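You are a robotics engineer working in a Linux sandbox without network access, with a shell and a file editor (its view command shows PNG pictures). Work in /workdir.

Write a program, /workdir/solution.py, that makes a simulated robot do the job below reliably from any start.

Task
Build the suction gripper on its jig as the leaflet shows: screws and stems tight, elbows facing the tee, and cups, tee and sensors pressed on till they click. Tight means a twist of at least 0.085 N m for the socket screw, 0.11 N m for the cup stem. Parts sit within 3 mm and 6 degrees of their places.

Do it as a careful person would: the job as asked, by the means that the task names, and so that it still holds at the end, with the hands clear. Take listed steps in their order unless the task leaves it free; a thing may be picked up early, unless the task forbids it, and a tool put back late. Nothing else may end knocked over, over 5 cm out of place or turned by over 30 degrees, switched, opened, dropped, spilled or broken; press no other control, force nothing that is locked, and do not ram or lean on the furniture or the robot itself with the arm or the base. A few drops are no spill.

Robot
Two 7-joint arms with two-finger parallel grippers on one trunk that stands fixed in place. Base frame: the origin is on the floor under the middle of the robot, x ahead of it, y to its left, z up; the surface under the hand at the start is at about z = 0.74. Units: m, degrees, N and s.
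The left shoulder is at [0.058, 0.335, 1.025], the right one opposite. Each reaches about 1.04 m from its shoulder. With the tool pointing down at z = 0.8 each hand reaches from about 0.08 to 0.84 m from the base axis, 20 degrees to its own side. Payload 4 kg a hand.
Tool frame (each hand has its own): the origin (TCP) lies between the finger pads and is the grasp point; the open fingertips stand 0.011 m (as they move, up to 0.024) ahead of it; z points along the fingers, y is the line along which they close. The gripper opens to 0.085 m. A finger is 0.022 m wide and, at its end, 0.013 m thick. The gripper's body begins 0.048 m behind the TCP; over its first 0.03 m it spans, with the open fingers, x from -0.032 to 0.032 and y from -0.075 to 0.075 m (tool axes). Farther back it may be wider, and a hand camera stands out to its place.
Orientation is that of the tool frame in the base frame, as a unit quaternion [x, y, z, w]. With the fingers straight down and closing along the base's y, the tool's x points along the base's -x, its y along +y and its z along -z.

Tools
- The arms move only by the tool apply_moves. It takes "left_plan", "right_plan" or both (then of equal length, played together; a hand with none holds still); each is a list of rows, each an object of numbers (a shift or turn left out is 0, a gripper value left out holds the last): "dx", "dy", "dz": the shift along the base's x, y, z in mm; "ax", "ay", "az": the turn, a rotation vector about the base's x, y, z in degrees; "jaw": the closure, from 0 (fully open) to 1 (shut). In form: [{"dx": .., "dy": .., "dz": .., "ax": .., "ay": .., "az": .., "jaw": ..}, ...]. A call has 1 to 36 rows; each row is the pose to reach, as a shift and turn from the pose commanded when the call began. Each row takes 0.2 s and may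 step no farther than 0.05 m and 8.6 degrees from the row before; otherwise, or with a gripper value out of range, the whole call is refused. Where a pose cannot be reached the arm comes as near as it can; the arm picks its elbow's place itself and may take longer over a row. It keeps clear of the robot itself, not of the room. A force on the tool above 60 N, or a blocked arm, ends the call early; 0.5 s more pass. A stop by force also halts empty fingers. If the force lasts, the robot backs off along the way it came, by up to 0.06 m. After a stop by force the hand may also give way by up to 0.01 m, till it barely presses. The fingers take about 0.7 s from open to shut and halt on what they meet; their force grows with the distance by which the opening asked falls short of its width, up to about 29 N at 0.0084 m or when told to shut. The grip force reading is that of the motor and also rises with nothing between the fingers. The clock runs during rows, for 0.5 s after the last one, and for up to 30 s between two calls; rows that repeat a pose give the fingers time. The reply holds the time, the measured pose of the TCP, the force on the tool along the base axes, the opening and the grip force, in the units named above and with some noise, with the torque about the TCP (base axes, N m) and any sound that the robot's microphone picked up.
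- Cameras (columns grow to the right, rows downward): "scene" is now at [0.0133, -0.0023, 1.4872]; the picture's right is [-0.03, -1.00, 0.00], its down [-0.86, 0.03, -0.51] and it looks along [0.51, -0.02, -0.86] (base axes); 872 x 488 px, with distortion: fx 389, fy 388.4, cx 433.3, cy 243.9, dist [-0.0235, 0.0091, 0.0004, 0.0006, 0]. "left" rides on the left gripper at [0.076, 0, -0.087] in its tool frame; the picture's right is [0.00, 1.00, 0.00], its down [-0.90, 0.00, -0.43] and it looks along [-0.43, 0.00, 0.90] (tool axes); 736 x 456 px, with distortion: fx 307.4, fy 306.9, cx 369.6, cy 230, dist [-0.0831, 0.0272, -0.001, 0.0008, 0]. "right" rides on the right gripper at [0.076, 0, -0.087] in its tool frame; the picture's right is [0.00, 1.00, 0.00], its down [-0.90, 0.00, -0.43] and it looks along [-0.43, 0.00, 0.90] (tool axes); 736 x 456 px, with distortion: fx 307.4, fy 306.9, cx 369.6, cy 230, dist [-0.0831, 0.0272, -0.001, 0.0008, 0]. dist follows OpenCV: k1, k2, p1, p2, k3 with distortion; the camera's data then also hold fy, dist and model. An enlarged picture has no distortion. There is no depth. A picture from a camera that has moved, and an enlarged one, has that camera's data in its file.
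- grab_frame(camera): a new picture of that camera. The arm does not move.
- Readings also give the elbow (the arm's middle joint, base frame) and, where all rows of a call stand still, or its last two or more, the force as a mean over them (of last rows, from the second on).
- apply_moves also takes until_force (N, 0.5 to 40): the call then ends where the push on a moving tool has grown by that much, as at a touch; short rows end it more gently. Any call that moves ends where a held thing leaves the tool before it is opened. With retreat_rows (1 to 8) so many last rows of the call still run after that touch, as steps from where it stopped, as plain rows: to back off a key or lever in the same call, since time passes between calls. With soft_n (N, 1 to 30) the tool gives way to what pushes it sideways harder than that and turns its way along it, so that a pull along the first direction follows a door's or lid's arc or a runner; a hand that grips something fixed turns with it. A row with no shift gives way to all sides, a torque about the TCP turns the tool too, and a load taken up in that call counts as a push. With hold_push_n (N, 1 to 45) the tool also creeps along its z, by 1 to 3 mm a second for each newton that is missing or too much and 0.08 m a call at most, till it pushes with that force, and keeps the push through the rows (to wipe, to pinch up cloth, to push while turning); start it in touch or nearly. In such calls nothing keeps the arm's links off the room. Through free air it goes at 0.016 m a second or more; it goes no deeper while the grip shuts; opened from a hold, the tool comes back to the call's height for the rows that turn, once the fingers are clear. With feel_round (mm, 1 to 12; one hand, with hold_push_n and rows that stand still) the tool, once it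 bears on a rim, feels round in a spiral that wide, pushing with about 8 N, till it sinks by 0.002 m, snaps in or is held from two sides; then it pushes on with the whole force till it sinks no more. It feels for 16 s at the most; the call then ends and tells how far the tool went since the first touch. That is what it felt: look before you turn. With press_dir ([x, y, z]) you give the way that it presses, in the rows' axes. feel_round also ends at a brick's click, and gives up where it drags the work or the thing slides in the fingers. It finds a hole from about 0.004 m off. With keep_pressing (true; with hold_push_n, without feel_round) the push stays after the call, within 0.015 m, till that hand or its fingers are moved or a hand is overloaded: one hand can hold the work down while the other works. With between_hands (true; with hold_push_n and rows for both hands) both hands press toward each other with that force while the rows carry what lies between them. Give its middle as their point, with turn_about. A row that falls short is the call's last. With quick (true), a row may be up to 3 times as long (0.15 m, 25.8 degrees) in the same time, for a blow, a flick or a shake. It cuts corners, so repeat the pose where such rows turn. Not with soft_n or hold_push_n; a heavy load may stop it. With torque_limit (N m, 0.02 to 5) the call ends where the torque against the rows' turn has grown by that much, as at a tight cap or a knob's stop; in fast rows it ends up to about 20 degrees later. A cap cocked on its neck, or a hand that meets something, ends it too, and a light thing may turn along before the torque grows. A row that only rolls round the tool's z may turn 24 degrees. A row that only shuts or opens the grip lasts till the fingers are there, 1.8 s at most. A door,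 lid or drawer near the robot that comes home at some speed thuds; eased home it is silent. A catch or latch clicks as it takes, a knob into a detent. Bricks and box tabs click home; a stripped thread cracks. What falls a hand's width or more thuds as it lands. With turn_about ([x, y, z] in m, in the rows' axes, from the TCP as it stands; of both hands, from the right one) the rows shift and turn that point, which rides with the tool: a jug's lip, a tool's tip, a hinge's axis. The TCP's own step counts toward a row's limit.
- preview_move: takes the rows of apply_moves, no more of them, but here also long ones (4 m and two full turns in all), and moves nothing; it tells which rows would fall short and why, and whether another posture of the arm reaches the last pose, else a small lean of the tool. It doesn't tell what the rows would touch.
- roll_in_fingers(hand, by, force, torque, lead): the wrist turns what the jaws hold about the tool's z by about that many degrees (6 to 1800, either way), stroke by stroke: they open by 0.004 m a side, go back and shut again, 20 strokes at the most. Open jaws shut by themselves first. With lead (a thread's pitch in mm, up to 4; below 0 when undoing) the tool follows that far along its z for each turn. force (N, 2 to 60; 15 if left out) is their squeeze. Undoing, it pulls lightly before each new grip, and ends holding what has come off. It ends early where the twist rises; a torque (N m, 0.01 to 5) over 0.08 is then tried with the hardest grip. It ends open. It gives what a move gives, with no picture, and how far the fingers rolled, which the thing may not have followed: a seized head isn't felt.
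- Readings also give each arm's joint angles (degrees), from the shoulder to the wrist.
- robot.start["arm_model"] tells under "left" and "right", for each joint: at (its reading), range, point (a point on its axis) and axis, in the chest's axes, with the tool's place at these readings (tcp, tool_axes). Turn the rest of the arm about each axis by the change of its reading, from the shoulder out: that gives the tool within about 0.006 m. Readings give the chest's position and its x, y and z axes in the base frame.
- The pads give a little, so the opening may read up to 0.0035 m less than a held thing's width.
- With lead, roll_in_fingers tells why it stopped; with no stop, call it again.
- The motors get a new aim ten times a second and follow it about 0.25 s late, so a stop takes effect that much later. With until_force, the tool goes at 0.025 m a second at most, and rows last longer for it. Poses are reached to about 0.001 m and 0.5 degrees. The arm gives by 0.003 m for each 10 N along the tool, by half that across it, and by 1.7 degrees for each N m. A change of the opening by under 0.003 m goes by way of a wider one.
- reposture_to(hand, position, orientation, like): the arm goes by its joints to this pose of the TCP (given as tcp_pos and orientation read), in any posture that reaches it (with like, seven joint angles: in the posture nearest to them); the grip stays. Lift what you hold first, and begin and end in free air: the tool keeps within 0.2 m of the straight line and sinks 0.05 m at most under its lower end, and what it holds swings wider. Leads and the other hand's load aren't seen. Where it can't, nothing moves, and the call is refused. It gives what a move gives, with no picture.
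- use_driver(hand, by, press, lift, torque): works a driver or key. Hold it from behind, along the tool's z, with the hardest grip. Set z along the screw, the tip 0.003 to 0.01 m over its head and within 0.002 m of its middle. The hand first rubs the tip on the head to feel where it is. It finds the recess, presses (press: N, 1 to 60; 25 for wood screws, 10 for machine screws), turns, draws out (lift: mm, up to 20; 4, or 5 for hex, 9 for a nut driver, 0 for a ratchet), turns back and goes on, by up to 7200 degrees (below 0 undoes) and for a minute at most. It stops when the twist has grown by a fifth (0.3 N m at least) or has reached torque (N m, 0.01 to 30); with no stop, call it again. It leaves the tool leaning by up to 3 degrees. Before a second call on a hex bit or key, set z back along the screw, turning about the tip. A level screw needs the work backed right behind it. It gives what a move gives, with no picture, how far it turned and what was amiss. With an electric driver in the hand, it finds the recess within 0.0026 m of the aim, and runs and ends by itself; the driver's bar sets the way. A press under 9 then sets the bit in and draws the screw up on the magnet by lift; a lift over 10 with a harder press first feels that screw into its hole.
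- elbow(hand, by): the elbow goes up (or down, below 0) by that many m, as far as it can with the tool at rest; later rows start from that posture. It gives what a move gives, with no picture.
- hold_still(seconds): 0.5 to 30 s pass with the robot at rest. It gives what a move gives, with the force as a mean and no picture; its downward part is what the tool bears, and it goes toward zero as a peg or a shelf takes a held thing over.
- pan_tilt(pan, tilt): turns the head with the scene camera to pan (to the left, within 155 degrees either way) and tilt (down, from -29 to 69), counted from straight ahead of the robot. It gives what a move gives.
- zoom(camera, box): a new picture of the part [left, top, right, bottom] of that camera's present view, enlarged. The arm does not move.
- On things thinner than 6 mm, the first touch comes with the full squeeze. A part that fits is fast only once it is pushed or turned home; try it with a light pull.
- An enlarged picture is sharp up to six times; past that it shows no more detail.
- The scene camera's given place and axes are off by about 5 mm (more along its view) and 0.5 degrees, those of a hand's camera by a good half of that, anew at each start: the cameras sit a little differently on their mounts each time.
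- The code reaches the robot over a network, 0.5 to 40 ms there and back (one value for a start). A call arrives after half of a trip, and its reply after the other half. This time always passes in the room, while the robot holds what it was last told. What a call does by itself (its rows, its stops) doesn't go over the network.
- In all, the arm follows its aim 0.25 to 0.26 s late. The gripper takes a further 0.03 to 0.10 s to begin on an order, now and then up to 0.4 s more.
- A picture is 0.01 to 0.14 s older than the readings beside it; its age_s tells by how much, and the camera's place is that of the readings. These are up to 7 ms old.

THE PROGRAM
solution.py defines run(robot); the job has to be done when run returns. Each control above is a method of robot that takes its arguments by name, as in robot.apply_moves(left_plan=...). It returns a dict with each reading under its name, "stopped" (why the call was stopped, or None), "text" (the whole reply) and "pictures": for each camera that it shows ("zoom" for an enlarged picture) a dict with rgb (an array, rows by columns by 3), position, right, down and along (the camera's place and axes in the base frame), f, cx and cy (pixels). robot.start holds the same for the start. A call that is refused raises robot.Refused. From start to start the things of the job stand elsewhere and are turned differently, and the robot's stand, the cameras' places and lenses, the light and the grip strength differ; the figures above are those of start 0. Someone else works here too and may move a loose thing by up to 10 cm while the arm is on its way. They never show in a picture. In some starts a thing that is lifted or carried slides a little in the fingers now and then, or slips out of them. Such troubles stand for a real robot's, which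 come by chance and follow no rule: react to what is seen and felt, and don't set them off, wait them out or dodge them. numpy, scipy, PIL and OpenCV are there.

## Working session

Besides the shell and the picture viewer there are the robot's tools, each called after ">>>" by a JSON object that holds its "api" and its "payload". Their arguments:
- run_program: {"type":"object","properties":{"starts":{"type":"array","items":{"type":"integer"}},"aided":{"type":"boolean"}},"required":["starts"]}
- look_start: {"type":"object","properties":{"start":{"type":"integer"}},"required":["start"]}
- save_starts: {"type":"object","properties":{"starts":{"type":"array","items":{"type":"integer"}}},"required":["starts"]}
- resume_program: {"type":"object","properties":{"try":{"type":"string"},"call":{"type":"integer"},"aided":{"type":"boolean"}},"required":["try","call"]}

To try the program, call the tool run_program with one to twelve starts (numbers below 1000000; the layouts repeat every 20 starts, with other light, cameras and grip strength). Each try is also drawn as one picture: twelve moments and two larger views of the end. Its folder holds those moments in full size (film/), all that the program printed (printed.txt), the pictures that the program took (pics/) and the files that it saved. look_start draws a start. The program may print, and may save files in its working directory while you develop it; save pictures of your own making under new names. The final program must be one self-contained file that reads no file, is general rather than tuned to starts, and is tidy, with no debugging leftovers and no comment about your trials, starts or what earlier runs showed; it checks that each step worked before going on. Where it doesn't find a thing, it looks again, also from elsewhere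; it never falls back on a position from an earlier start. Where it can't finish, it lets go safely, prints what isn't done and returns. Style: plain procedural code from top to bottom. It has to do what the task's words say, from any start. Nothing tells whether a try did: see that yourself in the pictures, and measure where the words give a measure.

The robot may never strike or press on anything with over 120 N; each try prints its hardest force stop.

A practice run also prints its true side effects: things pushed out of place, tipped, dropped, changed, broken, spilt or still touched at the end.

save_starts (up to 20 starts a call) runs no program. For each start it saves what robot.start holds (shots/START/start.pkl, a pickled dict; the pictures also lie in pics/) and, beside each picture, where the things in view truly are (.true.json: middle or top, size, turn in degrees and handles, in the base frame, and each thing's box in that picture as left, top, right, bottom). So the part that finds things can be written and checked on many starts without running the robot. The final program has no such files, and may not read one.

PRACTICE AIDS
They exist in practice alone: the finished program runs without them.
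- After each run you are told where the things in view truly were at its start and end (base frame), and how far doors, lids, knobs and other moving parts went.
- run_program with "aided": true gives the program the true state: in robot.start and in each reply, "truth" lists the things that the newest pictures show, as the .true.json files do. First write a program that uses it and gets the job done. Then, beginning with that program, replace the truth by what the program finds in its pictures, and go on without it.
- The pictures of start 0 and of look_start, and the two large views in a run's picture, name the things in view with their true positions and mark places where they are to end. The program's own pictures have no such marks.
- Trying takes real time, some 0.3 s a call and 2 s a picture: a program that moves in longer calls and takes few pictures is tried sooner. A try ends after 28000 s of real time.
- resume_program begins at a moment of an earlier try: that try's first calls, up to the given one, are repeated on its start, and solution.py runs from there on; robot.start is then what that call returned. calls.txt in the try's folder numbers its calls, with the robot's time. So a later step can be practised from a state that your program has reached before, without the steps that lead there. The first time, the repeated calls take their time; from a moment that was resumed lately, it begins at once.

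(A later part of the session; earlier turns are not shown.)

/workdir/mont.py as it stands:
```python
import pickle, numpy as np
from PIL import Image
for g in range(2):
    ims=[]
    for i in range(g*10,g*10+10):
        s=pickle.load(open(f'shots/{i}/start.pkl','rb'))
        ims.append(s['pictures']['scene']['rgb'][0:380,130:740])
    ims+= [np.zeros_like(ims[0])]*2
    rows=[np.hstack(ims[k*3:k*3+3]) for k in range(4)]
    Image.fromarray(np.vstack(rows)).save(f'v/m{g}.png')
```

View /workdir/start0/pics/000_scene.png

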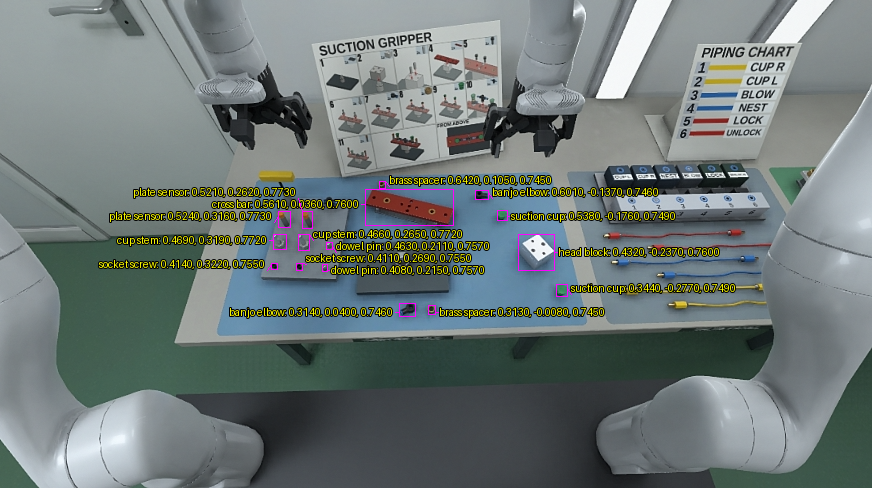

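```bash
cd /workdir; ls v runs/001_start0 runs/001_start0/pics runs/012_start3; cat solution.py | tail -60; for i in 1 2 3 4 5 6 7 8; do echo == $i; grep -c . runs/012_start$i/out.txt; grep -i -E "left the tool|slid|slip|thud" runs/012_start$i/out.txt | cut -c1-260; done
```

```text
runs/001_start0:
calls.txt
film
film.png
pics
printed.txt
solution.py

runs/001_start0/pics:
000_left.json
000_left.png
000_right.json
000_right.png
000_scene.json
000_scene.png
001_zoom.json
001_zoom.png
002_zoom.json
002_zoom.png
003_zoom.json
003_zoom.png
004_zoom.json
004_zoom.png
005_zoom.json
005_zoom.png
006_zoom.json
006_zoom.png
007_zoom.json
007_zoom.png

runs/012_start3:
calls.txt
film
film.png
out.txt
pics
printed.txt
solution.py

v:
a.png
b.png
c.png
m0.png
m1.png
def mm(hand,p,yaw=None,**kw): return go(hand,np.array(p)/1000,None if yaw is None else down(yaw),**kw)
def rel(hand,d,n=1,**kw): return call('apply_moves',**{hand+'_plan':[dict(dx=d[0]*(i+1)/n,dy=d[1]*(i+1)/n,dz=d[2]*(i+1)/n) for i in range(n)]},**kw)
def grip(hand,j): return call('apply_moves',**{hand+'_plan':[dict(jaw=j)]*2})
def pick(hand,xy,yaw,tz,w,tag):
    z=tz+tip(w)
    mm(hand,[*xy,900],yaw,jaw=jaw(w+16)); mm(hand,[*xy,z+20],yaw); mm(hand,[*xy,z],yaw,step=10)
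    grip(hand,1); brief(hand,tag+' grip')
    rel(hand,[0,0,20],3); mm(hand,[*xy,910],yaw); brief(hand,tag+' up')
    snap(hand,tag+' held',[280,200,460,312])
def insert(hand,xy,yaw,z,depth,tag,push=10,feel=4):
    mm(hand,[*xy,max(z+20,910)],yaw); mm(hand,[*xy,z+10],yaw); mm(hand,[*xy,z+3],yaw); brief(hand,tag+' hover')
    snap(hand,tag+' hover',[250,180,490,328])
    rel(hand,[0,0,-depth-6],int(depth/3)+2,until_force=5); brief(hand,tag+' down')
    if pose(hand)[0][2]*1000>z-depth+2.5:
        call('apply_moves',**{hand+'_plan':[{}]*3},hold_push_n=push,feel_round=feel); brief(hand,tag+' feel')
def leave(hand,w,tag):
    grip(hand,jaw(w+8)); brief(hand,tag+' open'); rel(hand,[0,0,60],3); r=snap(hand,tag+' done',[220,110,520,296])
def truth(*names):
    r=call('grab_frame',camera='scene')
    for t in r.get('truth',[]):
        if t['name'].split()[-1] in names: print('   T',t['name'],t['centre'],t['yaw'],t['tilt'],t['foot_top_z'])
J=np.array([410.2,50.7])
import sys
def near(T,name,p):
    c=[t for t in T if t['name'].endswith(name)]
    return min(c,key=lambda t:np.linalg.norm(np.array(t['centre'])*1000-p)) if c else None
def inhand(hand,name,tag):
    r=call('grab_frame',camera=hand); p,R=pose(hand)
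    t=near(r['truth'],name,p*1000)
    if t is None: print('  ',tag,'not seen'); return None
    print('  ',tag,S['r']['clock'],np.round(R.inv().apply(np.array(t['centre'])-p)*1000),'yaw',round((t['yaw']-(R*down(0).inv()).as_euler('zyx',degrees=True)[0])%360),'tilt',t['tilt'],'op',S['r'][hand+'_opening'],S['r'][hand+'_gripper_force'],t['centre'],S['r']['stopped'] or '',[l for l in S['r']['text'].split('\n') if 'heard' in l])
    return t
def run(robot):
    sys.stdout=open('out.txt','w')
    init(robot)
    mm('left',[400,330,1000],0); mm('right',[400,-300,1000],0)
    T=call('grab_frame',camera='scene')['truth']
    for hand,name,tz,w in (('right','block',762,52),('right','cup',742,22),('left','pin',760,8),('right','spacer',742,16),('left','sensor',786,12),('right','bar',757,44)):
        t=near(T,name,np.array([400,-200,750]) if hand=='right' else np.array([300,200,750]))
        if t is None: continue
        print(name,t['centre'])
        yaw={'block':(t['yaw']+90)%180-180,'bar':t['yaw'],'pin':t['yaw']+90,'sensor':t['yaw']+90}.get(name,0)
        xy=np.array(t['centre'][:2])*1000
        mm(hand,[*xy,900],yaw,jaw=jaw(w+14))
        t=inhand(hand,name,'above')
        if t is None: continue
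        xy=np.array(t['centre'][:2])*1000
        if name=='block': yaw=(t['yaw']+90)%180-180
        z=tz+tip(w)
        mm(hand,[*xy,z+30],yaw); mm(hand,[*xy,z],yaw,until_force=10)
        grip(hand,1); inhand(hand,name,'grip')
        mm(hand,[*xy,900],yaw); inhand(hand,name,'up')
        if S['r'][hand+'_opening']>0.003:
            mm(hand,[420,0,900],yaw); inhand(hand,name,'carried')
        if S['r'][hand+'_opening']>0.003:
            mm(hand,[*xy,900],yaw); mm(hand,[*xy,z+18],yaw); inhand(hand,name,'back')
            mm(hand,[*xy,z],yaw,until_force=5)
        grip(hand,jaw(w+14)); rel(hand,[0,0,100],3)
        if name in('cup','pin','spacer','sensor'): mm(hand,[400,330 if hand=='left' else -300,950],0)
    sys.stdout.flush()
== 1
32
== 2
36
== 3
32
   up 14.3 [-63. -68. 140.] yaw 126 tilt 180 op 0.0 18.1 [0.505, -0.217, 0.76] stopped in row 4 (right hand): the held thing left the tool; the commanded pose is now the measured one []
   up 109.1 [  1.   4. 119.] yaw 360 tilt 0 op 0.0 21.1 [0.681, 0.039, 0.76] stopped in row 4 (right hand): the held thing left the tool; the commanded pose is now the measured one []
== 4
36
== 5
34
== 6
36
   back 74.4 [ -0.  -1. 118.] yaw 251 tilt 0 op 0.0 32.4 [0.658, -0.221, 0.745] stopped in row 3 (right hand): the held thing left the tool; the commanded pose is now the measured one []
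== 7
34
   up 110.0 [  1.   5. 140.] yaw 3 tilt 0 op 0.0 19.3 [0.619, 0.016, 0.76] stopped in row 4 (right hand): the held thing left the tool; the commanded pose is now the measured one []
== 8
32
   up 13.6 [-17. -24. 141.] yaw 84 tilt 0 op 0.0001 28.7 [0.551, -0.197, 0.76] stopped in row 4 (right hand): the held thing left the tool; the commanded pose is now the measured one []
```

```bash
cd /workdir; for i in 3 5 6 7 8 1; do echo == $i; cut -c1-150 runs/012_start$i/out.txt; done
```

```text
== 3
block [0.581, -0.169, 0.76]
   above 7.3 [  1.   1. 141.] yaw 270 tilt 0 op 0.0665 0.1 [0.581, -0.169, 0.76]  []
   grip 12.0 [ 2.  0. 24.] yaw 270 tilt 0 op 0.052 27.9 [0.58, -0.168, 0.76]  []
   up 14.3 [-63. -68. 140.] yaw 126 tilt 180 op 0.0 18.1 [0.505, -0.217, 0.76] stopped in row 4 (right hand): the held thing left the tool; the comman
cup [0.454, -0.294, 0.749]
   above 20.4 [ -4.  -2. 150.] yaw 318 tilt 0 op 0.0363 0.1 [0.454, -0.294, 0.749]  []
   grip 24.6 [ 2. -0. 17.] yaw 317 tilt 1 op 0.0212 27.7 [0.454, -0.295, 0.749]  []
   up 26.0 [ 2. -1. 18.] yaw 317 tilt 1 op 0.0212 27.6 [0.452, -0.293, 0.883]  []
   carried 28.4 [ 3.  1. 17.] yaw 317 tilt 1 op 0.0212 28.0 [0.418, -0.001, 0.88]  []
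   back 32.1 [ 2. -0. 17.] yaw 317 tilt 2 op 0.0212 27.5 [0.455, -0.291, 0.767]  []
pin [0.486, 0.245, 0.757]
   above 38.5 [ -1.  -1. 142.] yaw 270 tilt 0 op 0.0229 0.1 [0.486, 0.245, 0.757]  []
   grip 42.8 [-1.  1. 28.] yaw 270 tilt 0 op 0.0078 27.7 [0.486, 0.245, 0.757]  []
   up 44.2 [-2. -0. 28.] yaw 270 tilt 0 op 0.0078 27.8 [0.488, 0.246, 0.872]  []
   carried 46.4 [-1. -0. 28.] yaw 270 tilt 0 op 0.0078 27.1 [0.423, 0.001, 0.87]  []
   back 49.9 [  45. -187.   59.] yaw 180 tilt 90 op 0.0 22.5 [0.434, 0.058, 0.744]  []
spacer [0.68, -0.184, 0.745]
   above 58.1 [  2.   0. 157.] yaw 263 tilt 0 op 0.0304 0.1 [0.68, -0.184, 0.745]  []
   grip 63.1 [ 3. -0. 21.] yaw 263 tilt 0 op 0.0164 28.6 [0.679, -0.186, 0.745]  []
   up 65.2 [ 3. -1. 20.] yaw 263 tilt 0 op 0.0164 28.1 [0.678, -0.185, 0.876]  []
   carried 68.6 [ 2. -0. 21.] yaw 263 tilt 1 op 0.0164 27.7 [0.416, 0.002, 0.883]  []
   back 72.5 [ 2. -0. 21.] yaw 263 tilt 1 op 0.0164 28.2 [0.678, -0.183, 0.763]  []
sensor [0.598, 0.294, 0.773]
   above 80.4 [ -1.  -3. 127.] yaw 270 tilt 0 op 0.0259 0.1 [0.598, 0.294, 0.773]  []
   grip 84.3 [ 1. -0. 37.] yaw 270 tilt 1 op 0.0124 27.9 [0.598, 0.293, 0.774]  []
   up 85.5 [ 2.  1. 38.] yaw 270 tilt 1 op 0.0124 27.3 [0.598, 0.294, 0.862]  []
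   carried 88.0 [ 1. -1. 35.] yaw 270 tilt 1 op 0.0124 27.3 [0.417, 0.0, 0.863]  []
   back 91.8 [ 1.  1. 37.] yaw 270 tilt 1 op 0.0124 27.8 [0.596, 0.296, 0.794]  []
bar [0.679, 0.038, 0.76]
   above 101.8 [  7.   5. 142.] yaw 359 tilt 0 op 0.0585 0.1 [0.679, 0.038, 0.76]  []
   grip 107.0 [ 0. -1. 21.] yaw 0 tilt 0 op 0.0441 27.7 [0.679, 0.038, 0.76]  []
   up 109.1 [  1.   4. 119.] yaw 360 tilt 0 op 0.0 21.1 [0.681, 0.039, 0.76] stopped in row 4 (right hand): the held thing left the tool; the commande
== 5
block [0.361, -0.024, 0.76]
   above 6.8 [ -1.   1. 141.] yaw 270 tilt 0 op 0.0663 0.2 [0.361, -0.024, 0.76]  []
   grip 11.3 [ 1. -0. 25.] yaw 270 tilt 0 op 0.0518 37.4 [0.361, -0.025, 0.76]  []
   up 12.7 [-1.  0. 25.] yaw 270 tilt 0 op 0.0518 37.2 [0.36, -0.025, 0.876]  []
   carried 13.8 [-1.  1. 25.] yaw 270 tilt 1 op 0.0518 37.7 [0.422, 0.0, 0.872]  []
   back 16.1 [ 0. -1. 25.] yaw 270 tilt 0 op 0.0518 37.6 [0.36, -0.023, 0.777]  []
cup [0.634, -0.212, 0.749]
   above 22.7 [ -2.  -2. 151.] yaw 55 tilt 0 op 0.0362 0.1 [0.634, -0.212, 0.749]  []
   grip 27.0 [86. 29. 15.] yaw 54 tilt 0 op 0.0002 30.7 [0.547, -0.184, 0.749]  []
   up 28.4 [ 87.  28. 151.] yaw 54 tilt 0 op 0.0002 30.6 [0.547, -0.184, 0.749]  []
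pin [0.426, 0.164, 0.757]
   above 34.8 [  1.  -2. 144.] yaw 270 tilt 0 op 0.0222 0.0 [0.426, 0.164, 0.757]  []
   grip 39.1 [-2. -1. 29.] yaw 270 tilt 1 op 0.0079 38.0 [0.426, 0.163, 0.757]  []
   up 40.5 [ 1. -0. 28.] yaw 270 tilt 1 op 0.0079 37.6 [0.428, 0.162, 0.87]  []
   carried 42.0 [-1. -0. 28.] yaw 270 tilt 1 op 0.0079 38.3 [0.42, 0.0, 0.873]  []
   back 44.8 [-1.  0. 28.] yaw 269 tilt 1 op 0.0079 37.4 [0.425, 0.165, 0.774]  []
spacer [0.487, -0.274, 0.745]
   above 51.7 [ -1.   2. 154.] yaw 143 tilt 0 op 0.03 0.0 [0.487, -0.274, 0.745]  []
   grip 56.0 [-0. -1. 21.] yaw 144 tilt 0 op 0.0157 38.7 [0.487, -0.272, 0.745]  []
   up 57.4 [ 2. -1. 22.] yaw 144 tilt 0 op 0.0157 37.8 [0.487, -0.276, 0.882]  []
   carried 59.8 [ 1.  0. 21.] yaw 144 tilt 0 op 0.0157 38.0 [0.417, 0.0, 0.877]  []
   back 63.6 [ 1.  1. 22.] yaw 144 tilt 0 op 0.0157 37.3 [0.486, -0.276, 0.762]  []
sensor [0.535, 0.219, 0.773]
   above 70.4 [ -0.   0. 127.] yaw 270 tilt 0 op 0.0264 0.0 [0.535, 0.219, 0.773]  []
   grip 74.6 [-0. -0. 35.] yaw 270 tilt 1 op 0.0123 37.7 [0.535, 0.219, 0.774]  []
   up 75.8 [-0.  0. 36.] yaw 270 tilt 1 op 0.0123 37.8 [0.537, 0.217, 0.864]  []
   carried 78.0 [-1.  1. 35.] yaw 269 tilt 1 op 0.0123 38.0 [0.423, 0.003, 0.866]  []
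   back 81.2 [-1. -1. 36.] yaw 270 tilt 1 op 0.0123 37.7 [0.536, 0.219, 0.793]  []
bar [0.599, -0.073, 0.76]
   above 90.0 [ -0.   2. 139.] yaw 0 tilt 0 op 0.0576 0.0 [0.599, -0.073, 0.76]  []
   grip 94.2 [ 1.  0. 19.] yaw 0 tilt 0 op 0.0443 38.5 [0.598, -0.073, 0.76]  []
   up 95.7 [ 2. -0. 19.] yaw 360 tilt 0 op 0.0443 38.0 [0.6, -0.073, 0.88]  []
   carried 97.5 [ 2. -1. 18.] yaw 360 tilt 0 op 0.0443 37.3 [0.421, 0.001, 0.881]  []
   back 100.7 [ 2. -0. 19.] yaw 360 tilt 0 op 0.0443 37.6 [0.6, -0.071, 0.777]  []
== 6
block [0.434, -0.308, 0.76]
   above 5.4 [ -2.  -1. 140.] yaw 270 tilt 0 op 0.0668 0.0 [0.434, -0.308, 0.76]  []
   grip 9.8 [ 1. -1. 22.] yaw 270 tilt 0 op 0.052 41.9 [0.435, -0.307, 0.76]  []
   up 11.3 [ 0.  1. 23.] yaw 270 tilt 0 op 0.052 41.4 [0.432, -0.31, 0.877]  []
   carried 13.8 [ 1.  1. 22.] yaw 270 tilt 0 op 0.052 41.8 [0.419, 0.002, 0.877]  []
   back 17.3 [-0. -0. 21.] yaw 270 tilt 0 op 0.052 41.9 [0.434, -0.308, 0.779]  []
cup [0.524, -0.148, 0.749]
   above 22.6 [  1.  -2. 152.] yaw 53 tilt 0 op 0.0359 0.1 [0.524, -0.148, 0.749]  []
   grip 27.0 [-1. -0. 18.] yaw 53 tilt 2 op 0.0206 41.9 [0.524, -0.148, 0.749]  []
   up 28.5 [ 0. -1. 19.] yaw 53 tilt 2 op 0.0206 41.4 [0.524, -0.149, 0.882]  []
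   carried 30.3 [-0.  1. 18.] yaw 53 tilt 2 op 0.0206 42.1 [0.419, 0.001, 0.882]  []
   back 33.5 [-0. -0. 17.] yaw 54 tilt 2 op 0.0206 41.8 [0.527, -0.147, 0.768]  []
pin [0.386, 0.204, 0.757]
   above 41.6 [  1.   0. 143.] yaw 270 tilt 0 op 0.0218 0.1 [0.386, 0.204, 0.757]  []
   grip 46.7 [-0.  1. 25.] yaw 270 tilt 1 op 0.0079 42.1 [0.386, 0.204, 0.757]  []
   up 48.3 [-0. -0. 27.] yaw 270 tilt 0 op 0.0079 41.9 [0.386, 0.203, 0.875]  []
   carried 50.1 [-0. -0. 26.] yaw 271 tilt 0 op 0.0079 41.7 [0.421, 0.001, 0.871]  []
   back 53.2 [ 1. -1. 24.] yaw 270 tilt 0 op 0.0079 41.4 [0.387, 0.202, 0.777]  []
spacer [0.656, -0.222, 0.745]
   above 61.4 [ -1.   1. 157.] yaw 248 tilt 0 op 0.0298 0.1 [0.656, -0.222, 0.745]  []
   grip 66.8 [ 0.  0. 20.] yaw 250 tilt 0 op 0.0158 41.3 [0.656, -0.221, 0.745]  []
   up 68.2 [ 1.  0. 21.] yaw 250 tilt 0 op 0.0158 41.6 [0.657, -0.221, 0.879]  []
   carried 70.8 [-0.  1. 20.] yaw 250 tilt 1 op 0.0158 42.2 [0.418, -0.001, 0.88]  []
   back 74.4 [ -0.  -1. 118.] yaw 251 tilt 0 op 0.0 32.4 [0.658, -0.221, 0.745] stopped in row 3 (right hand): the held thing left the tool; the comma
sensor [0.487, 0.275, 0.773]
   above 85.8 [ -2.  -0. 130.] yaw 270 tilt 0 op 0.0264 0.0 [0.486, 0.275, 0.773]  []
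   grip 90.4 [-1. -1. 34.] yaw 270 tilt 2 op 0.0124 41.8 [0.487, 0.273, 0.774]  []
   up 91.8 [-1.  1. 35.] yaw 270 tilt 1 op 0.0124 41.6 [0.486, 0.276, 0.868]  []
   carried 94.2 [-1. -0. 35.] yaw 270 tilt 1 op 0.0124 41.5 [0.421, 0.002, 0.863]  []
   back 97.7 [-0.  1. 35.] yaw 270 tilt 1 op 0.0124 42.4 [0.486, 0.275, 0.792]  []
bar [0.588, 0.026, 0.76]
   above 105.7 [  1.   1. 140.] yaw 0 tilt 0 op 0.0579 0.0 [0.588, 0.026, 0.76]  []
   grip 110.4 [-2. -1. 19.] yaw 0 tilt 0 op 0.044 41.3 [0.588, 0.026, 0.76]  []
   up 112.0 [-2. -0. 20.] yaw 0 tilt 0 op 0.044 41.9 [0.587, 0.022, 0.881]  []
   carried 113.5 [-2. -2. 18.] yaw 0 tilt 0 op 0.044 41.5 [0.42, -0.002, 0.882]  []
   back 116.3 [-2. -0. 20.] yaw 360 tilt 1 op 0.044 41.6 [0.589, 0.024, 0.776]  []
== 7
block [0.595, -0.129, 0.76]
   above 10.0 [ -0.  -2. 143.] yaw 90 tilt 0 op 0.0665 0.0 [0.595, -0.129, 0.76]  []
   grip 14.2 [-1. -0. 22.] yaw 90 tilt 0 op 0.0519 23.8 [0.595, -0.129, 0.76]  []
   up 15.5 [ 0.  0. 22.] yaw 90 tilt 0 op 0.0519 23.4 [0.593, -0.128, 0.879]  []
   carried 17.5 [ 1. -0. 23.] yaw 90 tilt 0 op 0.0519 23.6 [0.423, -0.001, 0.88]  []
   back 20.6 [ 0.  0. 22.] yaw 90 tilt 0 op 0.0519 23.9 [0.593, -0.127, 0.777]  []
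cup [0.48, -0.342, 0.749]
   above 29.4 [  2.   1. 149.] yaw 49 tilt 0 op 0.0369 0.1 [0.48, -0.342, 0.749]  []
   grip 33.6 [ 0.  1. 18.] yaw 49 tilt 2 op 0.0212 24.3 [0.48, -0.341, 0.749]  []
   up 35.0 [ 2. -1. 17.] yaw 49 tilt 2 op 0.0212 24.5 [0.477, -0.342, 0.882]  []
   carried 37.6 [-1. -0. 16.] yaw 50 tilt 2 op 0.0212 23.3 [0.421, -0.002, 0.882]  []
   back 41.5 [ 1.  0. 17.] yaw 50 tilt 2 op 0.0212 23.7 [0.481, -0.342, 0.769]  []
pin [0.383, 0.152, 0.757]
   above 48.3 [  3.   1. 141.] yaw 270 tilt 0 op 0.0223 0.1 [0.383, 0.152, 0.757]  []
   grip 52.5 [ 3.  0. 28.] yaw 270 tilt 2 op 0.0078 23.8 [0.383, 0.152, 0.757]  []
   up 53.8 [ 2.  1. 28.] yaw 270 tilt 2 op 0.0078 23.7 [0.382, 0.153, 0.871]  []
   carried 55.4 [ 1.  1. 28.] yaw 270 tilt 2 op 0.0078 23.9 [0.417, 0.001, 0.871]  []
   back 58.1 [ 2.  0. 27.] yaw 270 tilt 2 op 0.0078 23.6 [0.383, 0.151, 0.774]  []
spacer [0.472, -0.132, 0.745]
   above 65.4 [  5.   4. 154.] yaw 36 tilt 0 op 0.0302 0.0 [0.472, -0.132, 0.745]  []
   grip 69.7 [-1. -1. 22.] yaw 36 tilt 0 op 0.0157 23.7 [0.472, -0.134, 0.745]  []
   up 71.3 [-0. -1. 22.] yaw 36 tilt 1 op 0.0157 23.8 [0.473, -0.136, 0.878]  []
   carried 72.8 [ 1.  0. 21.] yaw 36 tilt 0 op 0.0157 24.2 [0.418, -0.001, 0.876]  []
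   back 75.8 [-0. -1. 21.] yaw 36 tilt 0 op 0.0157 23.2 [0.473, -0.131, 0.764]  []
sensor [0.488, 0.214, 0.773]
   above 83.6 [ -2.   0. 133.] yaw 270 tilt 0 op 0.0258 0.1 [0.488, 0.214, 0.773]  []
   grip 88.0 [-2.  1. 36.] yaw 270 tilt 1 op 0.0126 23.8 [0.488, 0.213, 0.774]  []
   up 89.3 [-0.  1. 37.] yaw 270 tilt 1 op 0.0126 23.9 [0.493, 0.217, 0.865]  []
   carried 91.3 [-1. -0. 37.] yaw 270 tilt 1 op 0.0126 24.0 [0.421, 0.0, 0.862]  []
   back 94.4 [-2.  1. 37.] yaw 270 tilt 1 op 0.0126 23.6 [0.489, 0.212, 0.793]  []
bar [0.619, 0.014, 0.76]
   above 103.8 [  2.  -3. 139.] yaw 0 tilt 0 op 0.0578 0.1 [0.619, 0.014, 0.76]  []
   grip 108.1 [ 1. -0. 19.] yaw 360 tilt 0 op 0.0441 23.4 [0.62, 0.014, 0.76]  []
   up 110.0 [  1.   5. 140.] yaw 3 tilt 0 op 0.0 19.3 [0.619, 0.016, 0.76] stopped in row 4 (right hand): the held thing left the tool; the commanded 
== 8
block [0.576, -0.18, 0.76]
   above 7.0 [  1.  -1. 140.] yaw 90 tilt 0 op 0.0661 0.0 [0.576, -0.18, 0.76]  []
   grip 11.6 [-1.  0. 25.] yaw 90 tilt 0 op 0.0517 35.4 [0.576, -0.18, 0.76]  []
   up 13.6 [-17. -24. 141.] yaw 84 tilt 0 op 0.0001 28.7 [0.551, -0.197, 0.76] stopped in row 4 (right hand): the held thing left the tool; the comman
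cup [0.353, -0.216, 0.749]
   above 19.3 [  2.  -0. 149.] yaw 134 tilt 0 op 0.0359 0.0 [0.353, -0.216, 0.749]  []
   grip 23.6 [ 2.  1. 16.] yaw 133 tilt 3 op 0.0212 35.4 [0.352, -0.215, 0.749]  []
   up 24.9 [ 2.  0. 15.] yaw 133 tilt 2 op 0.0212 35.1 [0.349, -0.215, 0.886]  []
   carried 27.0 [ 1.  1. 15.] yaw 132 tilt 2 op 0.0212 34.7 [0.421, 0.001, 0.884]  []
   back 30.2 [ 0.  0. 15.] yaw 132 tilt 2 op 0.0212 34.4 [0.35, -0.215, 0.768]  []
pin [0.338, 0.107, 0.757]
   above 37.1 [  0.  -0. 144.] yaw 270 tilt 0 op 0.0222 0.1 [0.338, 0.107, 0.757]  []
   grip 41.2 [ 2. -1. 27.] yaw 270 tilt 2 op 0.0077 35.1 [0.338, 0.106, 0.757]  []
   up 42.6 [ 1. -0. 28.] yaw 271 tilt 2 op 0.0077 34.7 [0.338, 0.107, 0.873]  []
   carried 44.0 [ 1. -0. 27.] yaw 270 tilt 2 op 0.0077 35.1 [0.42, -0.002, 0.873]  []
   back 46.5 [ 1.  1. 29.] yaw 271 tilt 2 op 0.0077 34.8 [0.336, 0.106, 0.773]  []
spacer [0.328, -0.275, 0.745]
   above 53.7 [ -0.  -1. 153.] yaw 112 tilt 0 op 0.0299 0.1 [0.328, -0.275, 0.745]  []
   grip 57.6 [-76.  17.  23.] yaw 113 tilt 0 op 0.0 26.8 [0.406, -0.258, 0.745]  []
   up 58.9 [-80.  17. 155.] yaw 113 tilt 0 op 0.0 27.0 [0.406, -0.258, 0.745]  []
sensor [0.39, 0.252, 0.773]
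   above 63.8 [ -1.  -2. 128.] yaw 270 tilt 0 op 0.0263 0.0 [0.39, 0.252, 0.773]  []
   grip 67.5 [-1.  1. 38.] yaw 270 tilt 1 op 0.0121 35.2 [0.39, 0.252, 0.774]  []
   up 68.7 [ 1.  1. 37.] yaw 270 tilt 1 op 0.0121 35.0 [0.391, 0.253, 0.864]  []
   carried 70.8 [-1.  1. 38.] yaw 270 tilt 1 op 0.0121 34.7 [0.42, 0.001, 0.863]  []
   back 74.2 [-1.  0. 37.] yaw 270 tilt 1 op 0.0121 35.2 [0.389, 0.253, 0.791]  []
bar [0.469, -0.066, 0.76]
   above 82.4 [ -1.  -1. 140.] yaw 360 tilt 0 op 0.0581 0.0 [0.469, -0.066, 0.76]  []
   grip 86.7 [-1.  0. 19.] yaw 0 tilt 0 op 0.0441 34.6 [0.468, -0.066, 0.76]  []
   up 88.0 [-0. -0. 19.] yaw 360 tilt 1 op 0.0441 34.8 [0.47, -0.068, 0.882]  []
   carried 89.1 [ -1. -19.  67.] yaw 0 tilt 37 op 0.0331 0.0 [0.4, 0.003, 0.832]  []
   back 91.2 [ 52. -39.  42.] yaw 1 tilt 21 op 0.0002 28.4 [0.435, -0.009, 0.754]  []
== 1
block [0.364, -0.306, 0.76]
   above 7.8 [  0.  -6. 151.] yaw 259 tilt 0 op 0.0659 0.0 [0.364, -0.306, 0.76]  []
   grip 11.1 [  3.  -2. 129.] yaw 260 tilt 0 op 0.0 21.6 [0.364, -0.306, 0.76]  []
   up 11.8 [  2.  -1. 131.] yaw 261 tilt 0 op 0.0 22.6 [0.364, -0.306, 0.76]  []
cup [0.467, -0.377, 0.749]
   above 17.1 [  1.  -0. 151.] yaw 115 tilt 0 op 0.0355 0.1 [0.467, -0.377, 0.749]  []
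   grip 21.5 [ 1. -0. 16.] yaw 115 tilt 1 op 0.0212 26.7 [0.467, -0.376, 0.749]  []
   up 22.9 [ 2. -0. 17.] yaw 115 tilt 1 op 0.0212 26.7 [0.465, -0.377, 0.884]  []
   carried 26.5 [ 1.  0. 17.] yaw 115 tilt 1 op 0.0212 26.7 [0.421, -0.001, 0.883]  []
   back 31.3 [ 1.  0. 17.] yaw 115 tilt 1 op 0.0212 26.5 [0.467, -0.377, 0.767]  []
pin [0.425, 0.075, 0.757]
   above 39.4 [  1.  -1. 142.] yaw 270 tilt 0 op 0.022 0.0 [0.425, 0.075, 0.757]  []
   grip 43.7 [ 0. -0. 27.] yaw 270 tilt 0 op 0.0079 26.8 [0.425, 0.075, 0.757]  []
   up 45.2 [-1. -1. 26.] yaw 270 tilt 1 op 0.0079 26.9 [0.424, 0.073, 0.873]  []
   carried 46.4 [ 0.  0. 28.] yaw 270 tilt 1 op 0.0079 26.6 [0.421, 0.0, 0.874]  []
   back 48.7 [-1.  1. 25.] yaw 270 tilt 0 op 0.0079 26.7 [0.425, 0.075, 0.775]  []
spacer [0.557, -0.042, 0.745]
   above 57.6 [ -1.   2. 156.] yaw 236 tilt 0 op 0.0303 0.1 [0.557, -0.042, 0.745]  []
   grip 62.8 [ 0.  1. 22.] yaw 236 tilt 0 op 0.0162 27.3 [0.557, -0.041, 0.745]  []
   up 64.2 [-0. -1. 22.] yaw 236 tilt 0 op 0.0162 26.2 [0.557, -0.042, 0.878]  []
   carried 65.7 [-1.  1. 22.] yaw 236 tilt 0 op 0.0162 26.8 [0.421, 0.0, 0.877]  []
   back 68.6 [-1. -1. 21.] yaw 236 tilt 0 op 0.0162 26.3 [0.558, -0.041, 0.761]  []
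sensor [0.528, 0.189, 0.773]
   above 77.0 [ -0.  -2. 129.] yaw 270 tilt 0 op 0.0269 0.1 [0.528, 0.189, 0.773]  []
   grip 81.7 [-0.  0. 37.] yaw 270 tilt 0 op 0.0123 26.5 [0.528, 0.189, 0.774]  []
   up 83.0 [ 0.  1. 36.] yaw 270 tilt 1 op 0.0123 26.5 [0.528, 0.191, 0.863]  []
   carried 85.0 [ 0.  0. 39.] yaw 270 tilt 0 op 0.0123 26.8 [0.42, -0.001, 0.862]  []
   back 88.1 [-1.  0. 37.] yaw 269 tilt 0 op 0.0123 27.0 [0.527, 0.189, 0.791]  []
bar [0.62, -0.1, 0.76]
   above 95.8 [-16. 157. 165.] yaw 312 tilt 0 op 0.0583 0.1 [0.62, -0.1, 0.76]  []
   grip 98.8 [-15. 156. 164.] yaw 313 tilt 0 op 0.0003 22.3 [0.62, -0.1, 0.76]  []
   up 99.6 [-13. 156. 163.] yaw 313 tilt 0 op 0.0003 21.6 [0.62, -0.1, 0.76]  []
```

```bash
cd /workdir; python3 dev/mont.py v/a.png 2 0.9 runs/001_start0/pics/00[1-4]_zoom.png; cat dev/mont.py dev/show.py
```

```text
import sys, numpy as np, cv2
from PIL import Image
def mont(ims,out,cols=2,scale=1.0):
    ims=[np.array(Image.open(i).convert('RGB')) if isinstance(i,str) else i for i in ims]
    if scale!=1: ims=[cv2.resize(i,None,fx=scale,fy=scale,interpolation=cv2.INTER_AREA) for i in ims]
    H=max(i.shape[0] for i in ims); W=max(i.shape[1] for i in ims)
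    ims=[np.pad(i,((0,H-i.shape[0]+2),(0,W-i.shape[1]+2),(0,0))) for i in ims]
    while len(ims)%cols: ims.append(np.zeros_like(ims[0]))
    Image.fromarray(np.vstack([np.hstack(ims[k:k+cols]) for k in range(0,len(ims),cols)])).save(out)
if __name__=='__main__':
    mont(sys.argv[4:],sys.argv[1],int(sys.argv[2]),float(sys.argv[3]))
import pickle,sys,glob
sys.path.insert(0,'/workdir/dev')
from mont import mont
run=sorted(glob.glob('/workdir/runs/*'))[-1] if sys.argv[1]=='-' else glob.glob('/workdir/runs/'+sys.argv[1]+'*')[0]
L=pickle.load(open(run+'/log.pkl','rb'))
idx=eval('['+sys.argv[2]+']')
print([(i,l[0]) for i,l in enumerate(L) if i in idx], len(L))
mont([L[i][3]['rgb'] for i in idx],sys.argv[3] if len(sys.argv)>3 else '/workdir/v/a.png',int(sys.argv[4]) if len(sys.argv)>4 else 2,float(sys.argv[5]) if len(sys.argv)>5 else 1)
```

View /workdir/v/a.png

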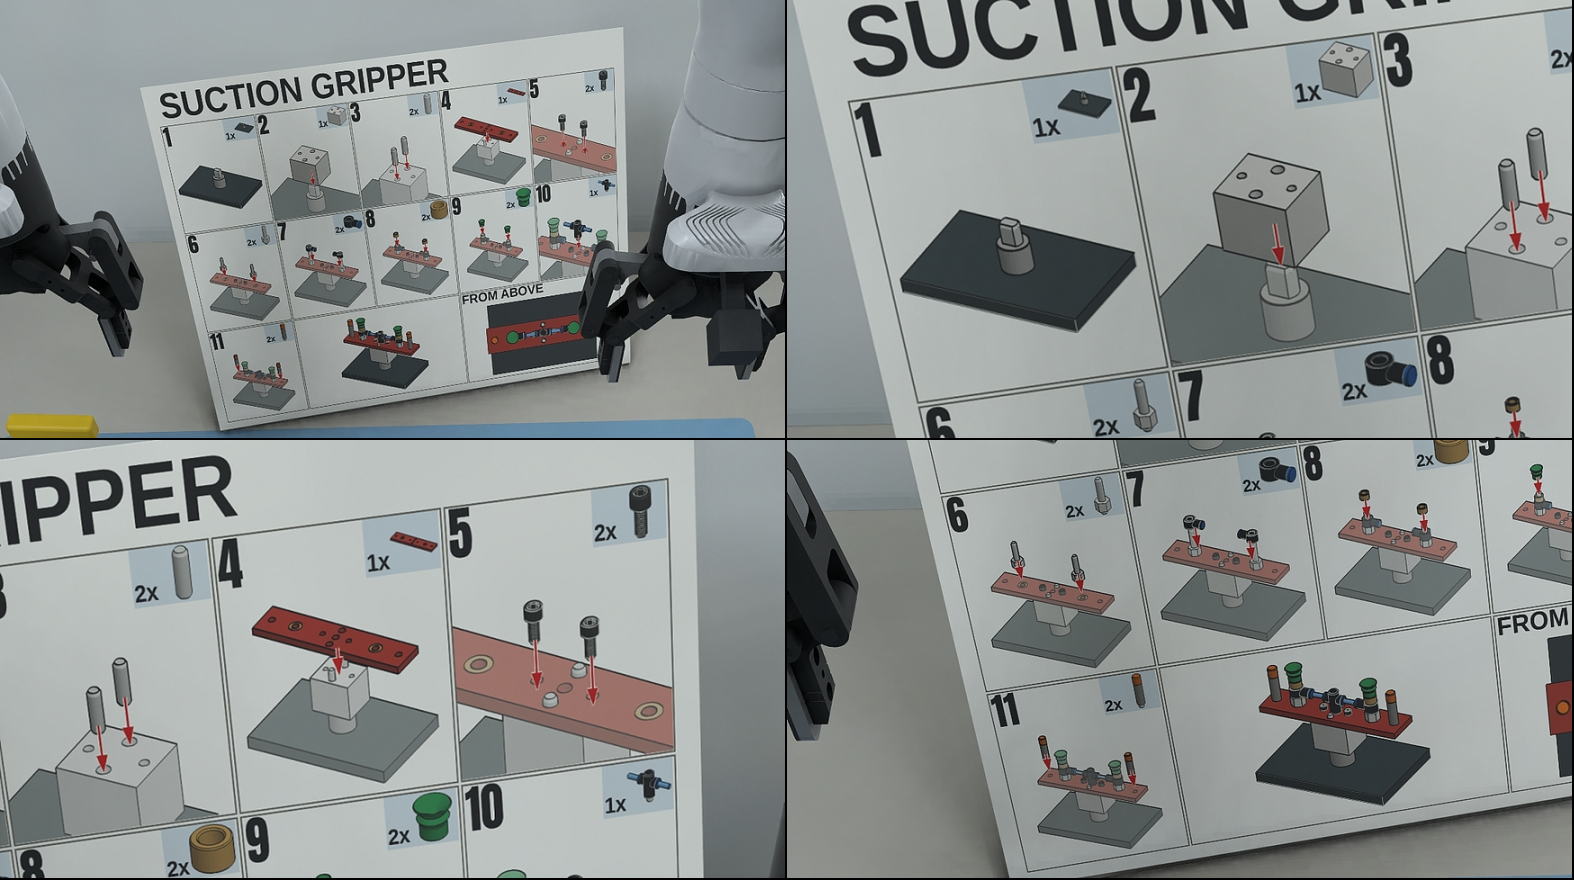

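```bash
cd /workdir; sed -n '/^J=/,$p' runs/011_start0/solution.py; cat runs/011_start0/printed.txt | cut -c1-400; sed -n '/^J=/,$p' runs/009_start0/solution.py; tail -n 12 runs/009_start0/calls.txt | cut -c1-200; python3 -c "
import json
for t in json.load(open('shots/0/pics/000_scene.true.json')): print(t)" | cut -c1-250
```

```text
J=np.array([410.2,50.7])
def view(hand,P,yaw,dist,tilt):
    R=down(yaw,tilt)
    cam=np.array(P)/1000-R.apply([-0.4308,0,0.9024])*dist
    go(hand,cam-R.apply([0.076,0,-0.087]),R); brief(hand,'view')
def run(robot):
    init(robot)
    mm('left',[450,260,900],-10)
    mm('right',[400,-150,1000],0)
    view('right',[450,260,930],60,0.42,-62)
    for yaw,w in ((-10,85),(60,85),(60,33),(60,10),(150,10)):
        mm('left',[450,260,900],yaw); grip('left',jaw(w)); zoomat('right','side',[0.45,0.26,0.95],2.2)
    save()
view 7.9 [0.3225, -0.0429, 0.982] rv [ 24.  -41.3  39.8] F [0.1, -0.2, 0.0] T [-0.01, 0.0, -0.04] op 0.0852 0.1 right hand out of reach, approached as far as the arm can: row 9 (row 9: joint 4 at its end (1 is at the shoulder); short by 0.013 m and 6.0 degrees)
J=np.array([410.2,50.7])
def run(robot):
    init(robot)
    for xy,dy,tq in (([411,269],-18,0.12),([414,322],18,0.2)):
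        pick('left',xy,-3,759.5,10,'screw')
        insert('left',J+[0,dy],0,830+14.5+tip(10),8,'screw')
        for i in range(3):
            r=call('roll_in_fingers',hand='left',by=1200,force=15,torque=tq,lead=1.0); brief('left','roll')
            if 'twist' in r['text'] or 'torque' in r['text'].replace('ft_torque',''): break
        rel('left',[0,0,60],3); snap('left','done',[220,110,520,296]); truth('screw')
    for xy,dy,tq in (([466,265],-55,0.15),([469,319],55,0.3)):
        pick('left',xy,-3,757,17,'stem')
        insert('left',J+[0,dy],0,830+10+tip(17),0,'stem')
        for i in range(3):
            r=call('roll_in_fingers',hand='left',by=1200,force=15,torque=tq,lead=1.25); brief('left','roll')
            if 'twist' in r['text'] or 'torque' in r['text'].replace('ft_torque',''): break
        rel('left',[0,0,60],3); snap('left','done',[220,110,520,296]); truth('stem')
    save()
130 609.6 s zoom
131 611.5 s apply_moves
132 612.4 s apply_moves
133 613.1 s apply_moves
134 613.2 s zoom
135 614.7 s apply_moves
136 632.7 s roll_in_fingers
137 634.8 s roll_in_fingers
138 636.8 s roll_in_fingers
139 637.9 s apply_moves
140 637.9 s zoom
141 638.0 s grab_frame
time_s
things
```

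```bash
cd /workdir; cat runs/009_start0/printed.txt | cut -c1-420; python3 -c "
import json
for t in json.load(open('shots/0/pics/000_scene.true.json'))['things']: print({k:t[k] for k in t if k!='box'})" | cut -c1-250
```

```text
screw grip 110.8 [0.4102, 0.2702, 0.7853] rv [ 0.1 -0.1 -2.9] F [-0.13, 0.04, -0.28] T [-0.01, -0.03, -0.01] op 0.0089 29.0
screw up 113.0 [0.4085, 0.2706, 0.9096] rv [ 0.1 -0.1 -2.9] F [1.3, 0.2, 0.1] T [0.03, 0.02, 0.02] op 0.0089 28.6
screw hover 116.6 [0.4092, 0.0329, 0.8724] rv [-0.1 -0.1 -0.2] F [0.5, 0.3, 0.9] T [-0.03, -0.06, 0.01] op 0.0089 28.4
screw down 118.2 [0.4085, 0.0331, 0.8609] rv [-0.3 -0.2 -0.2] F [-0.7, -1.6, -0.2] T [-0.04, 0.02, -0.02] op 0.0082 28.9 stopped in row 4 (left hand): the force on the tool changed by as much as was asked; the commanded pose now lies on the row's line, as far along as the tool got
roll 188.1 [0.4091, 0.0326, 0.8599] rv [ -0.7  -0.5 -70.2] F [0.12, 0.08, 0.22] T [0.0, 0.01, -0.03] op 0.0148 0.0 fingers rolled: 970.0 strokes: 6
roll 208.7 [0.4095, 0.032, 0.8615] rv [ -0.7   0.5 100.7] F [0.09, 0.03, -0.02] T [-0.05, 0.02, 0.02] op 0.0148 0.1 fingers rolled: 2.0 strokes: 2 stopped: it turns too hard, or the strokes slip, at about 0.03 N m
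roll 285.0 [0.4099, 0.0327, 0.8577] rv [  -0.2   -1.  -169.1] F [-0.07, 0.12, 0.07] T [-0.01, 0.0, 0.01] op 0.0127 0.1 fingers rolled: 624.0 strokes: 6
   T socket screw [0.414, 0.322, 0.755] -93.0 0 [0.745, 0.765]
   T socket screw [0.41, 0.032, 0.827] -76.0 0 [0.817, 0.837]
screw grip 294.1 [0.4164, 0.3212, 0.7849] rv [ 0.2  0.  -3.2] F [-0.22, 1.44, 2.0] T [0.07, 0.01, 0.01] op 0.0089 28.3
screw up 296.6 [0.4127, 0.323, 0.909] rv [-0.2 -0.2 -2.6] F [0.1, -0.2, -0.3] T [-0.01, 0.02, 0.0] op 0.0089 28.8
screw hover 300.2 [0.4097, 0.0687, 0.8719] rv [-0.1  0.2  0.2] F [0.1, 1.2, -0.2] T [0.0, -0.01, 0.02] op 0.0089 28.3
screw down 301.3 [0.4092, 0.067, 0.8717] rv [-0.1  0.2  0.1] F [0.2, -0.6, 0.9] T [-0.04, -0.03, -0.01] op 0.0089 29.3 stopped in row 3 (left hand): the force on the tool changed by as much as was asked; the commanded pose now lies on the row's line, as far along as the tool got
screw feel 306.5 [0.4114, 0.0691, 0.8615] rv [-0.1 -0.1  0.1] F [-0.43, -0.06, 7.16] T [0.02, 0.0, 0.03] op 0.0084 28.7 the left tool went since the first touch: [0.002, 0.0021, -0.0087] stopped in row 3 (left hand): it sank and bears again, or is held from two sides; the commanded pose is now the measured one
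roll 369.4 [0.4105, 0.0687, 0.8587] rv [-0.1  0.1 49.8] F [0.03, -0.14, 0.19] T [-0.01, 0.03, -0.01] op 0.0145 0.1 fingers rolled: 1030.0 strokes: 6
roll 428.4 [0.4103, 0.0695, 0.8576] rv [ -0.5   0.2 -70.2] F [0.26, 0.11, 0.27] T [0.01, 0.05, 0.01] op 0.0145 0.0 fingers rolled: 840.0 strokes: 6
roll 460.6 [0.4111, 0.0683, 0.857] rv [ 0.2  0.2 16.6] F [-0.15, 0.05, -0.02] T [-0.01, 0.0, 0.01] op 0.0157 0.2 fingers rolled: 142.0 strokes: 4 stopped: the twist at the wrist rose to the torque asked for
   T socket screw [0.41, 0.068, 0.826] 63.0 0 [0.816, 0.836]
   T socket screw [0.409, 0.032, 0.827] -78.0 0 [0.817, 0.837]
stem grip 466.9 [0.4653, 0.2638, 0.7913] rv [ 0.9 -0.5 -2.9] F [-2.56, -1.21, 14.51] T [0.63, -0.05, 0.1] op 0.0089 29.0
stem up 469.4 [0.466, 0.2659, 0.911] rv [-0.1 -0.2 -2.9] F [-0.1, -0.2, -0.8] T [0.02, 0.02, 0.04] op 0.0089 28.4
stem hover 473.0 [0.4114, -0.0044, 0.8718] rv [ 0.  -0.3  0.3] F [-1.1, 2.1, 10.1] T [0.15, 0.0, 0.02] op 0.0089 29.2
stem down 474.1 [0.4111, -0.0052, 0.873] rv [ 0.  -0.6  0.2] F [0.6, 0.9, 1.3] T [0.02, -0.01, 0.0] op 0.0089 29.4 stopped in row 2 (left hand): the force on the tool changed by as much as was asked; the commanded pose now lies on the row's line, as far along as the tool got
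stem feel 491.1 [0.4076, -0.0083, 0.8686] rv [ 1.9 -1.1  0.6] F [0.64, -0.7, 7.54] T [0.18, -0.29, -0.05] op 0.0089 28.9 the left tool went since the first touch: [-0.0036, -0.0031, -0.0038]
roll 562.4 [0.409, -0.0089, 0.8665] rv [  1.6  -0.2 -68.8] F [0.03, 0.31, -0.4] T [-0.01, -0.01, 0.0] op 0.0151 0.1 fingers rolled: 970.0 strokes: 6
roll 600.0 [0.4094, -0.0055, 0.8671] rv [ 0.8 -1.8 41.4] F [0.27, -0.07, 0.14] T [-0.01, 0.0, 0.01] op 0.0144 0.1 fingers rolled: 246.0 strokes: 4 stopped: the twist at the wrist rose to the torque asked for
   T cup stem [0.469, 0.32, 0.772] -91.0 0 [0.747, 0.797]
   T cup stem [0.411, -0.005, 0.848] -31.0 0 [0.823, 0.873]
stem grip 607.1 [0.4694, 0.3194, 0.7815] rv [ 0.2 -0.1 -2.5] F [0.02, -0.63, 0.33] T [-0.03, 0.03, 0.0] op 0.0169 28.9
stem up 609.5 [0.4686, 0.3203, 0.9093] rv [ 0.1 -0.2 -3. ] F [-0.7, 0.6, -0.7] T [0.03, 0.03, 0.01] op 0.0169 29.1
stem hover 613.1 [0.4119, 0.1068, 0.8668] rv [ 0.1 -0.1  0.2] F [0.7, 0.6, -0.5] T [0.02, -0.01, 0.02] op 0.0169 29.0
stem down 614.7 [0.412, 0.1076, 0.864] rv [0.1 0.  0.2] F [0.7, -0.3, 1.6] T [-0.04, -0.03, 0.0] op 0.0169 28.9 stopped in row 2 (left hand): the force on the tool changed by as much as was asked; the commanded pose now lies on the row's line, as far along as the tool got
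roll 632.7 [0.4131, 0.1059, 0.8596] rv [ 1.0e-01 -1.0e-01  1.2e+02] F [0.04, 0.01, -0.15] T [-0.02, -0.04, 0.02] op 0.0 23.2 heard: thud fingers rolled: 60.0 strokes: 1 stopped: the grip shut on nothing
roll 634.8 [0.4131, 0.1059, 0.8596] rv [ 1.0e-01 -1.0e-01  1.2e+02] F [0.24, -0.17, 0.12] T [-0.01, -0.02, 0.02] op 0.0 23.6 fingers rolled: 0.0 strokes: 0 stopped: the jaws are shut, and hold nothing
roll 636.8 [0.4131, 0.1059, 0.8596] rv [ 1.0e-01 -1.0e-01  1.2e+02] F [0.19, -0.21, 0.06] T [0.02, 0.01, 0.0] op 0.0 23.5 fingers rolled: 0.0 strokes: 0 stopped: the jaws are shut, and hold nothing
   T cup stem [0.425, 0.109, 0.764] -176.0 98 [0.752, 0.775]
   T cup stem [0.411, -0.005, 0.848] -31.0 0 [0.823, 0.873]
{'name': 'head block', 'centre': [0.432, -0.237, 0.76], 'size': [0.052, 0.044, 0.04], 'yaw': -149.0, 'tilt': 0, 'foot_top_z': [0.74, 0.78]}
{'name': 'cross bar', 'centre': [0.561, 0.036, 0.76], 'size': [0.2, 0.044, 0.008], 'yaw': -108.0, 'tilt': 0, 'foot_top_z': [0.756, 0.764]}
{'name': 'dowel pin', 'centre': [0.408, 0.215, 0.757], 'size': [0.008, 0.008, 0.024], 'yaw': -93.0, 'tilt': 0, 'foot_top_z': [0.745, 0.769]}
{'name': 'banjo elbow', 'centre': [0.314, 0.04, 0.746], 'size': [0.032, 0.018, 0.013], 'yaw': 118.0, 'tilt': 0, 'foot_top_z': [0.74, 0.753]}
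{'name': 'brass spacer', 'centre': [0.313, -0.008, 0.745], 'size': [0.016, 0.016, 0.01], 'yaw': -120.0, 'tilt': 0, 'foot_top_z': [0.74, 0.75]}
{'name': 'dowel pin', 'centre': [0.463, 0.211, 0.757], 'size': [0.008, 0.008, 0.024], 'yaw': -93.0, 'tilt': 0, 'foot_top_z': [0.745, 0.769]}
{'name': 'banjo elbow', 'centre': [0.601, -0.137, 0.746], 'size': [0.032, 0.018, 0.013], 'yaw': -100.0, 'tilt': 0, 'foot_top_z': [0.74, 0.753]}
{'name': 'brass spacer', 'centre': [0.642, 0.105, 0.745], 'size': [0.016, 0.016, 0.01], 'yaw': 146.0, 'tilt': 0, 'foot_top_z': [0.74, 0.75]}
{'name': 'socket screw', 'centre': [0.414, 0.322, 0.755], 'size': [0.01, 0.01, 0.02], 'yaw': -93.0, 'tilt': 0, 'foot_top_z': [0.745, 0.765]}
{'name': 'socket screw', 'centre': [0.411, 0.269, 0.755], 'size': [0.01, 0.01, 0.02], 'yaw': -93.0, 'tilt': 0, 'foot_top_z': [0.745, 0.765]}
{'name': 'cup stem', 'centre': [0.469, 0.319, 0.772], 'size': [0.017, 0.02, 0.05], 'yaw': -93.0, 'tilt': 0, 'foot_top_z': [0.747, 0.797]}
{'name': 'cup stem', 'centre': [0.466, 0.265, 0.772], 'size': [0.017, 0.02, 0.05], 'yaw': -93.0, 'tilt': 0, 'foot_top_z': [0.747, 0.797]}
{'name': 'suction cup', 'centre': [0.538, -0.176, 0.749], 'size': [0.022, 0.021, 0.018], 'yaw': -25.0, 'tilt': 0, 'foot_top_z': [0.74, 0.758]}
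{'name': 'suction cup', 'centre': [0.344, -0.277, 0.749], 'size': [0.022, 0.021, 0.018], 'yaw': 108.0, 'tilt': 0, 'foot_top_z': [0.74, 0.758]}
{'name': 'plate sensor', 'centre': [0.524, 0.316, 0.773], 'size': [0.012, 0.012, 0.053], 'yaw': -93.0, 'tilt': 0, 'foot_top_z': [0.747, 0.8]}
{'name': 'plate sensor', 'centre': [0.521, 0.262, 0.773], 'size': [0.012, 0.012, 0.053], 'yaw': -93.0, 'tilt': 0, 'foot_top_z': [0.747, 0.8]}
```

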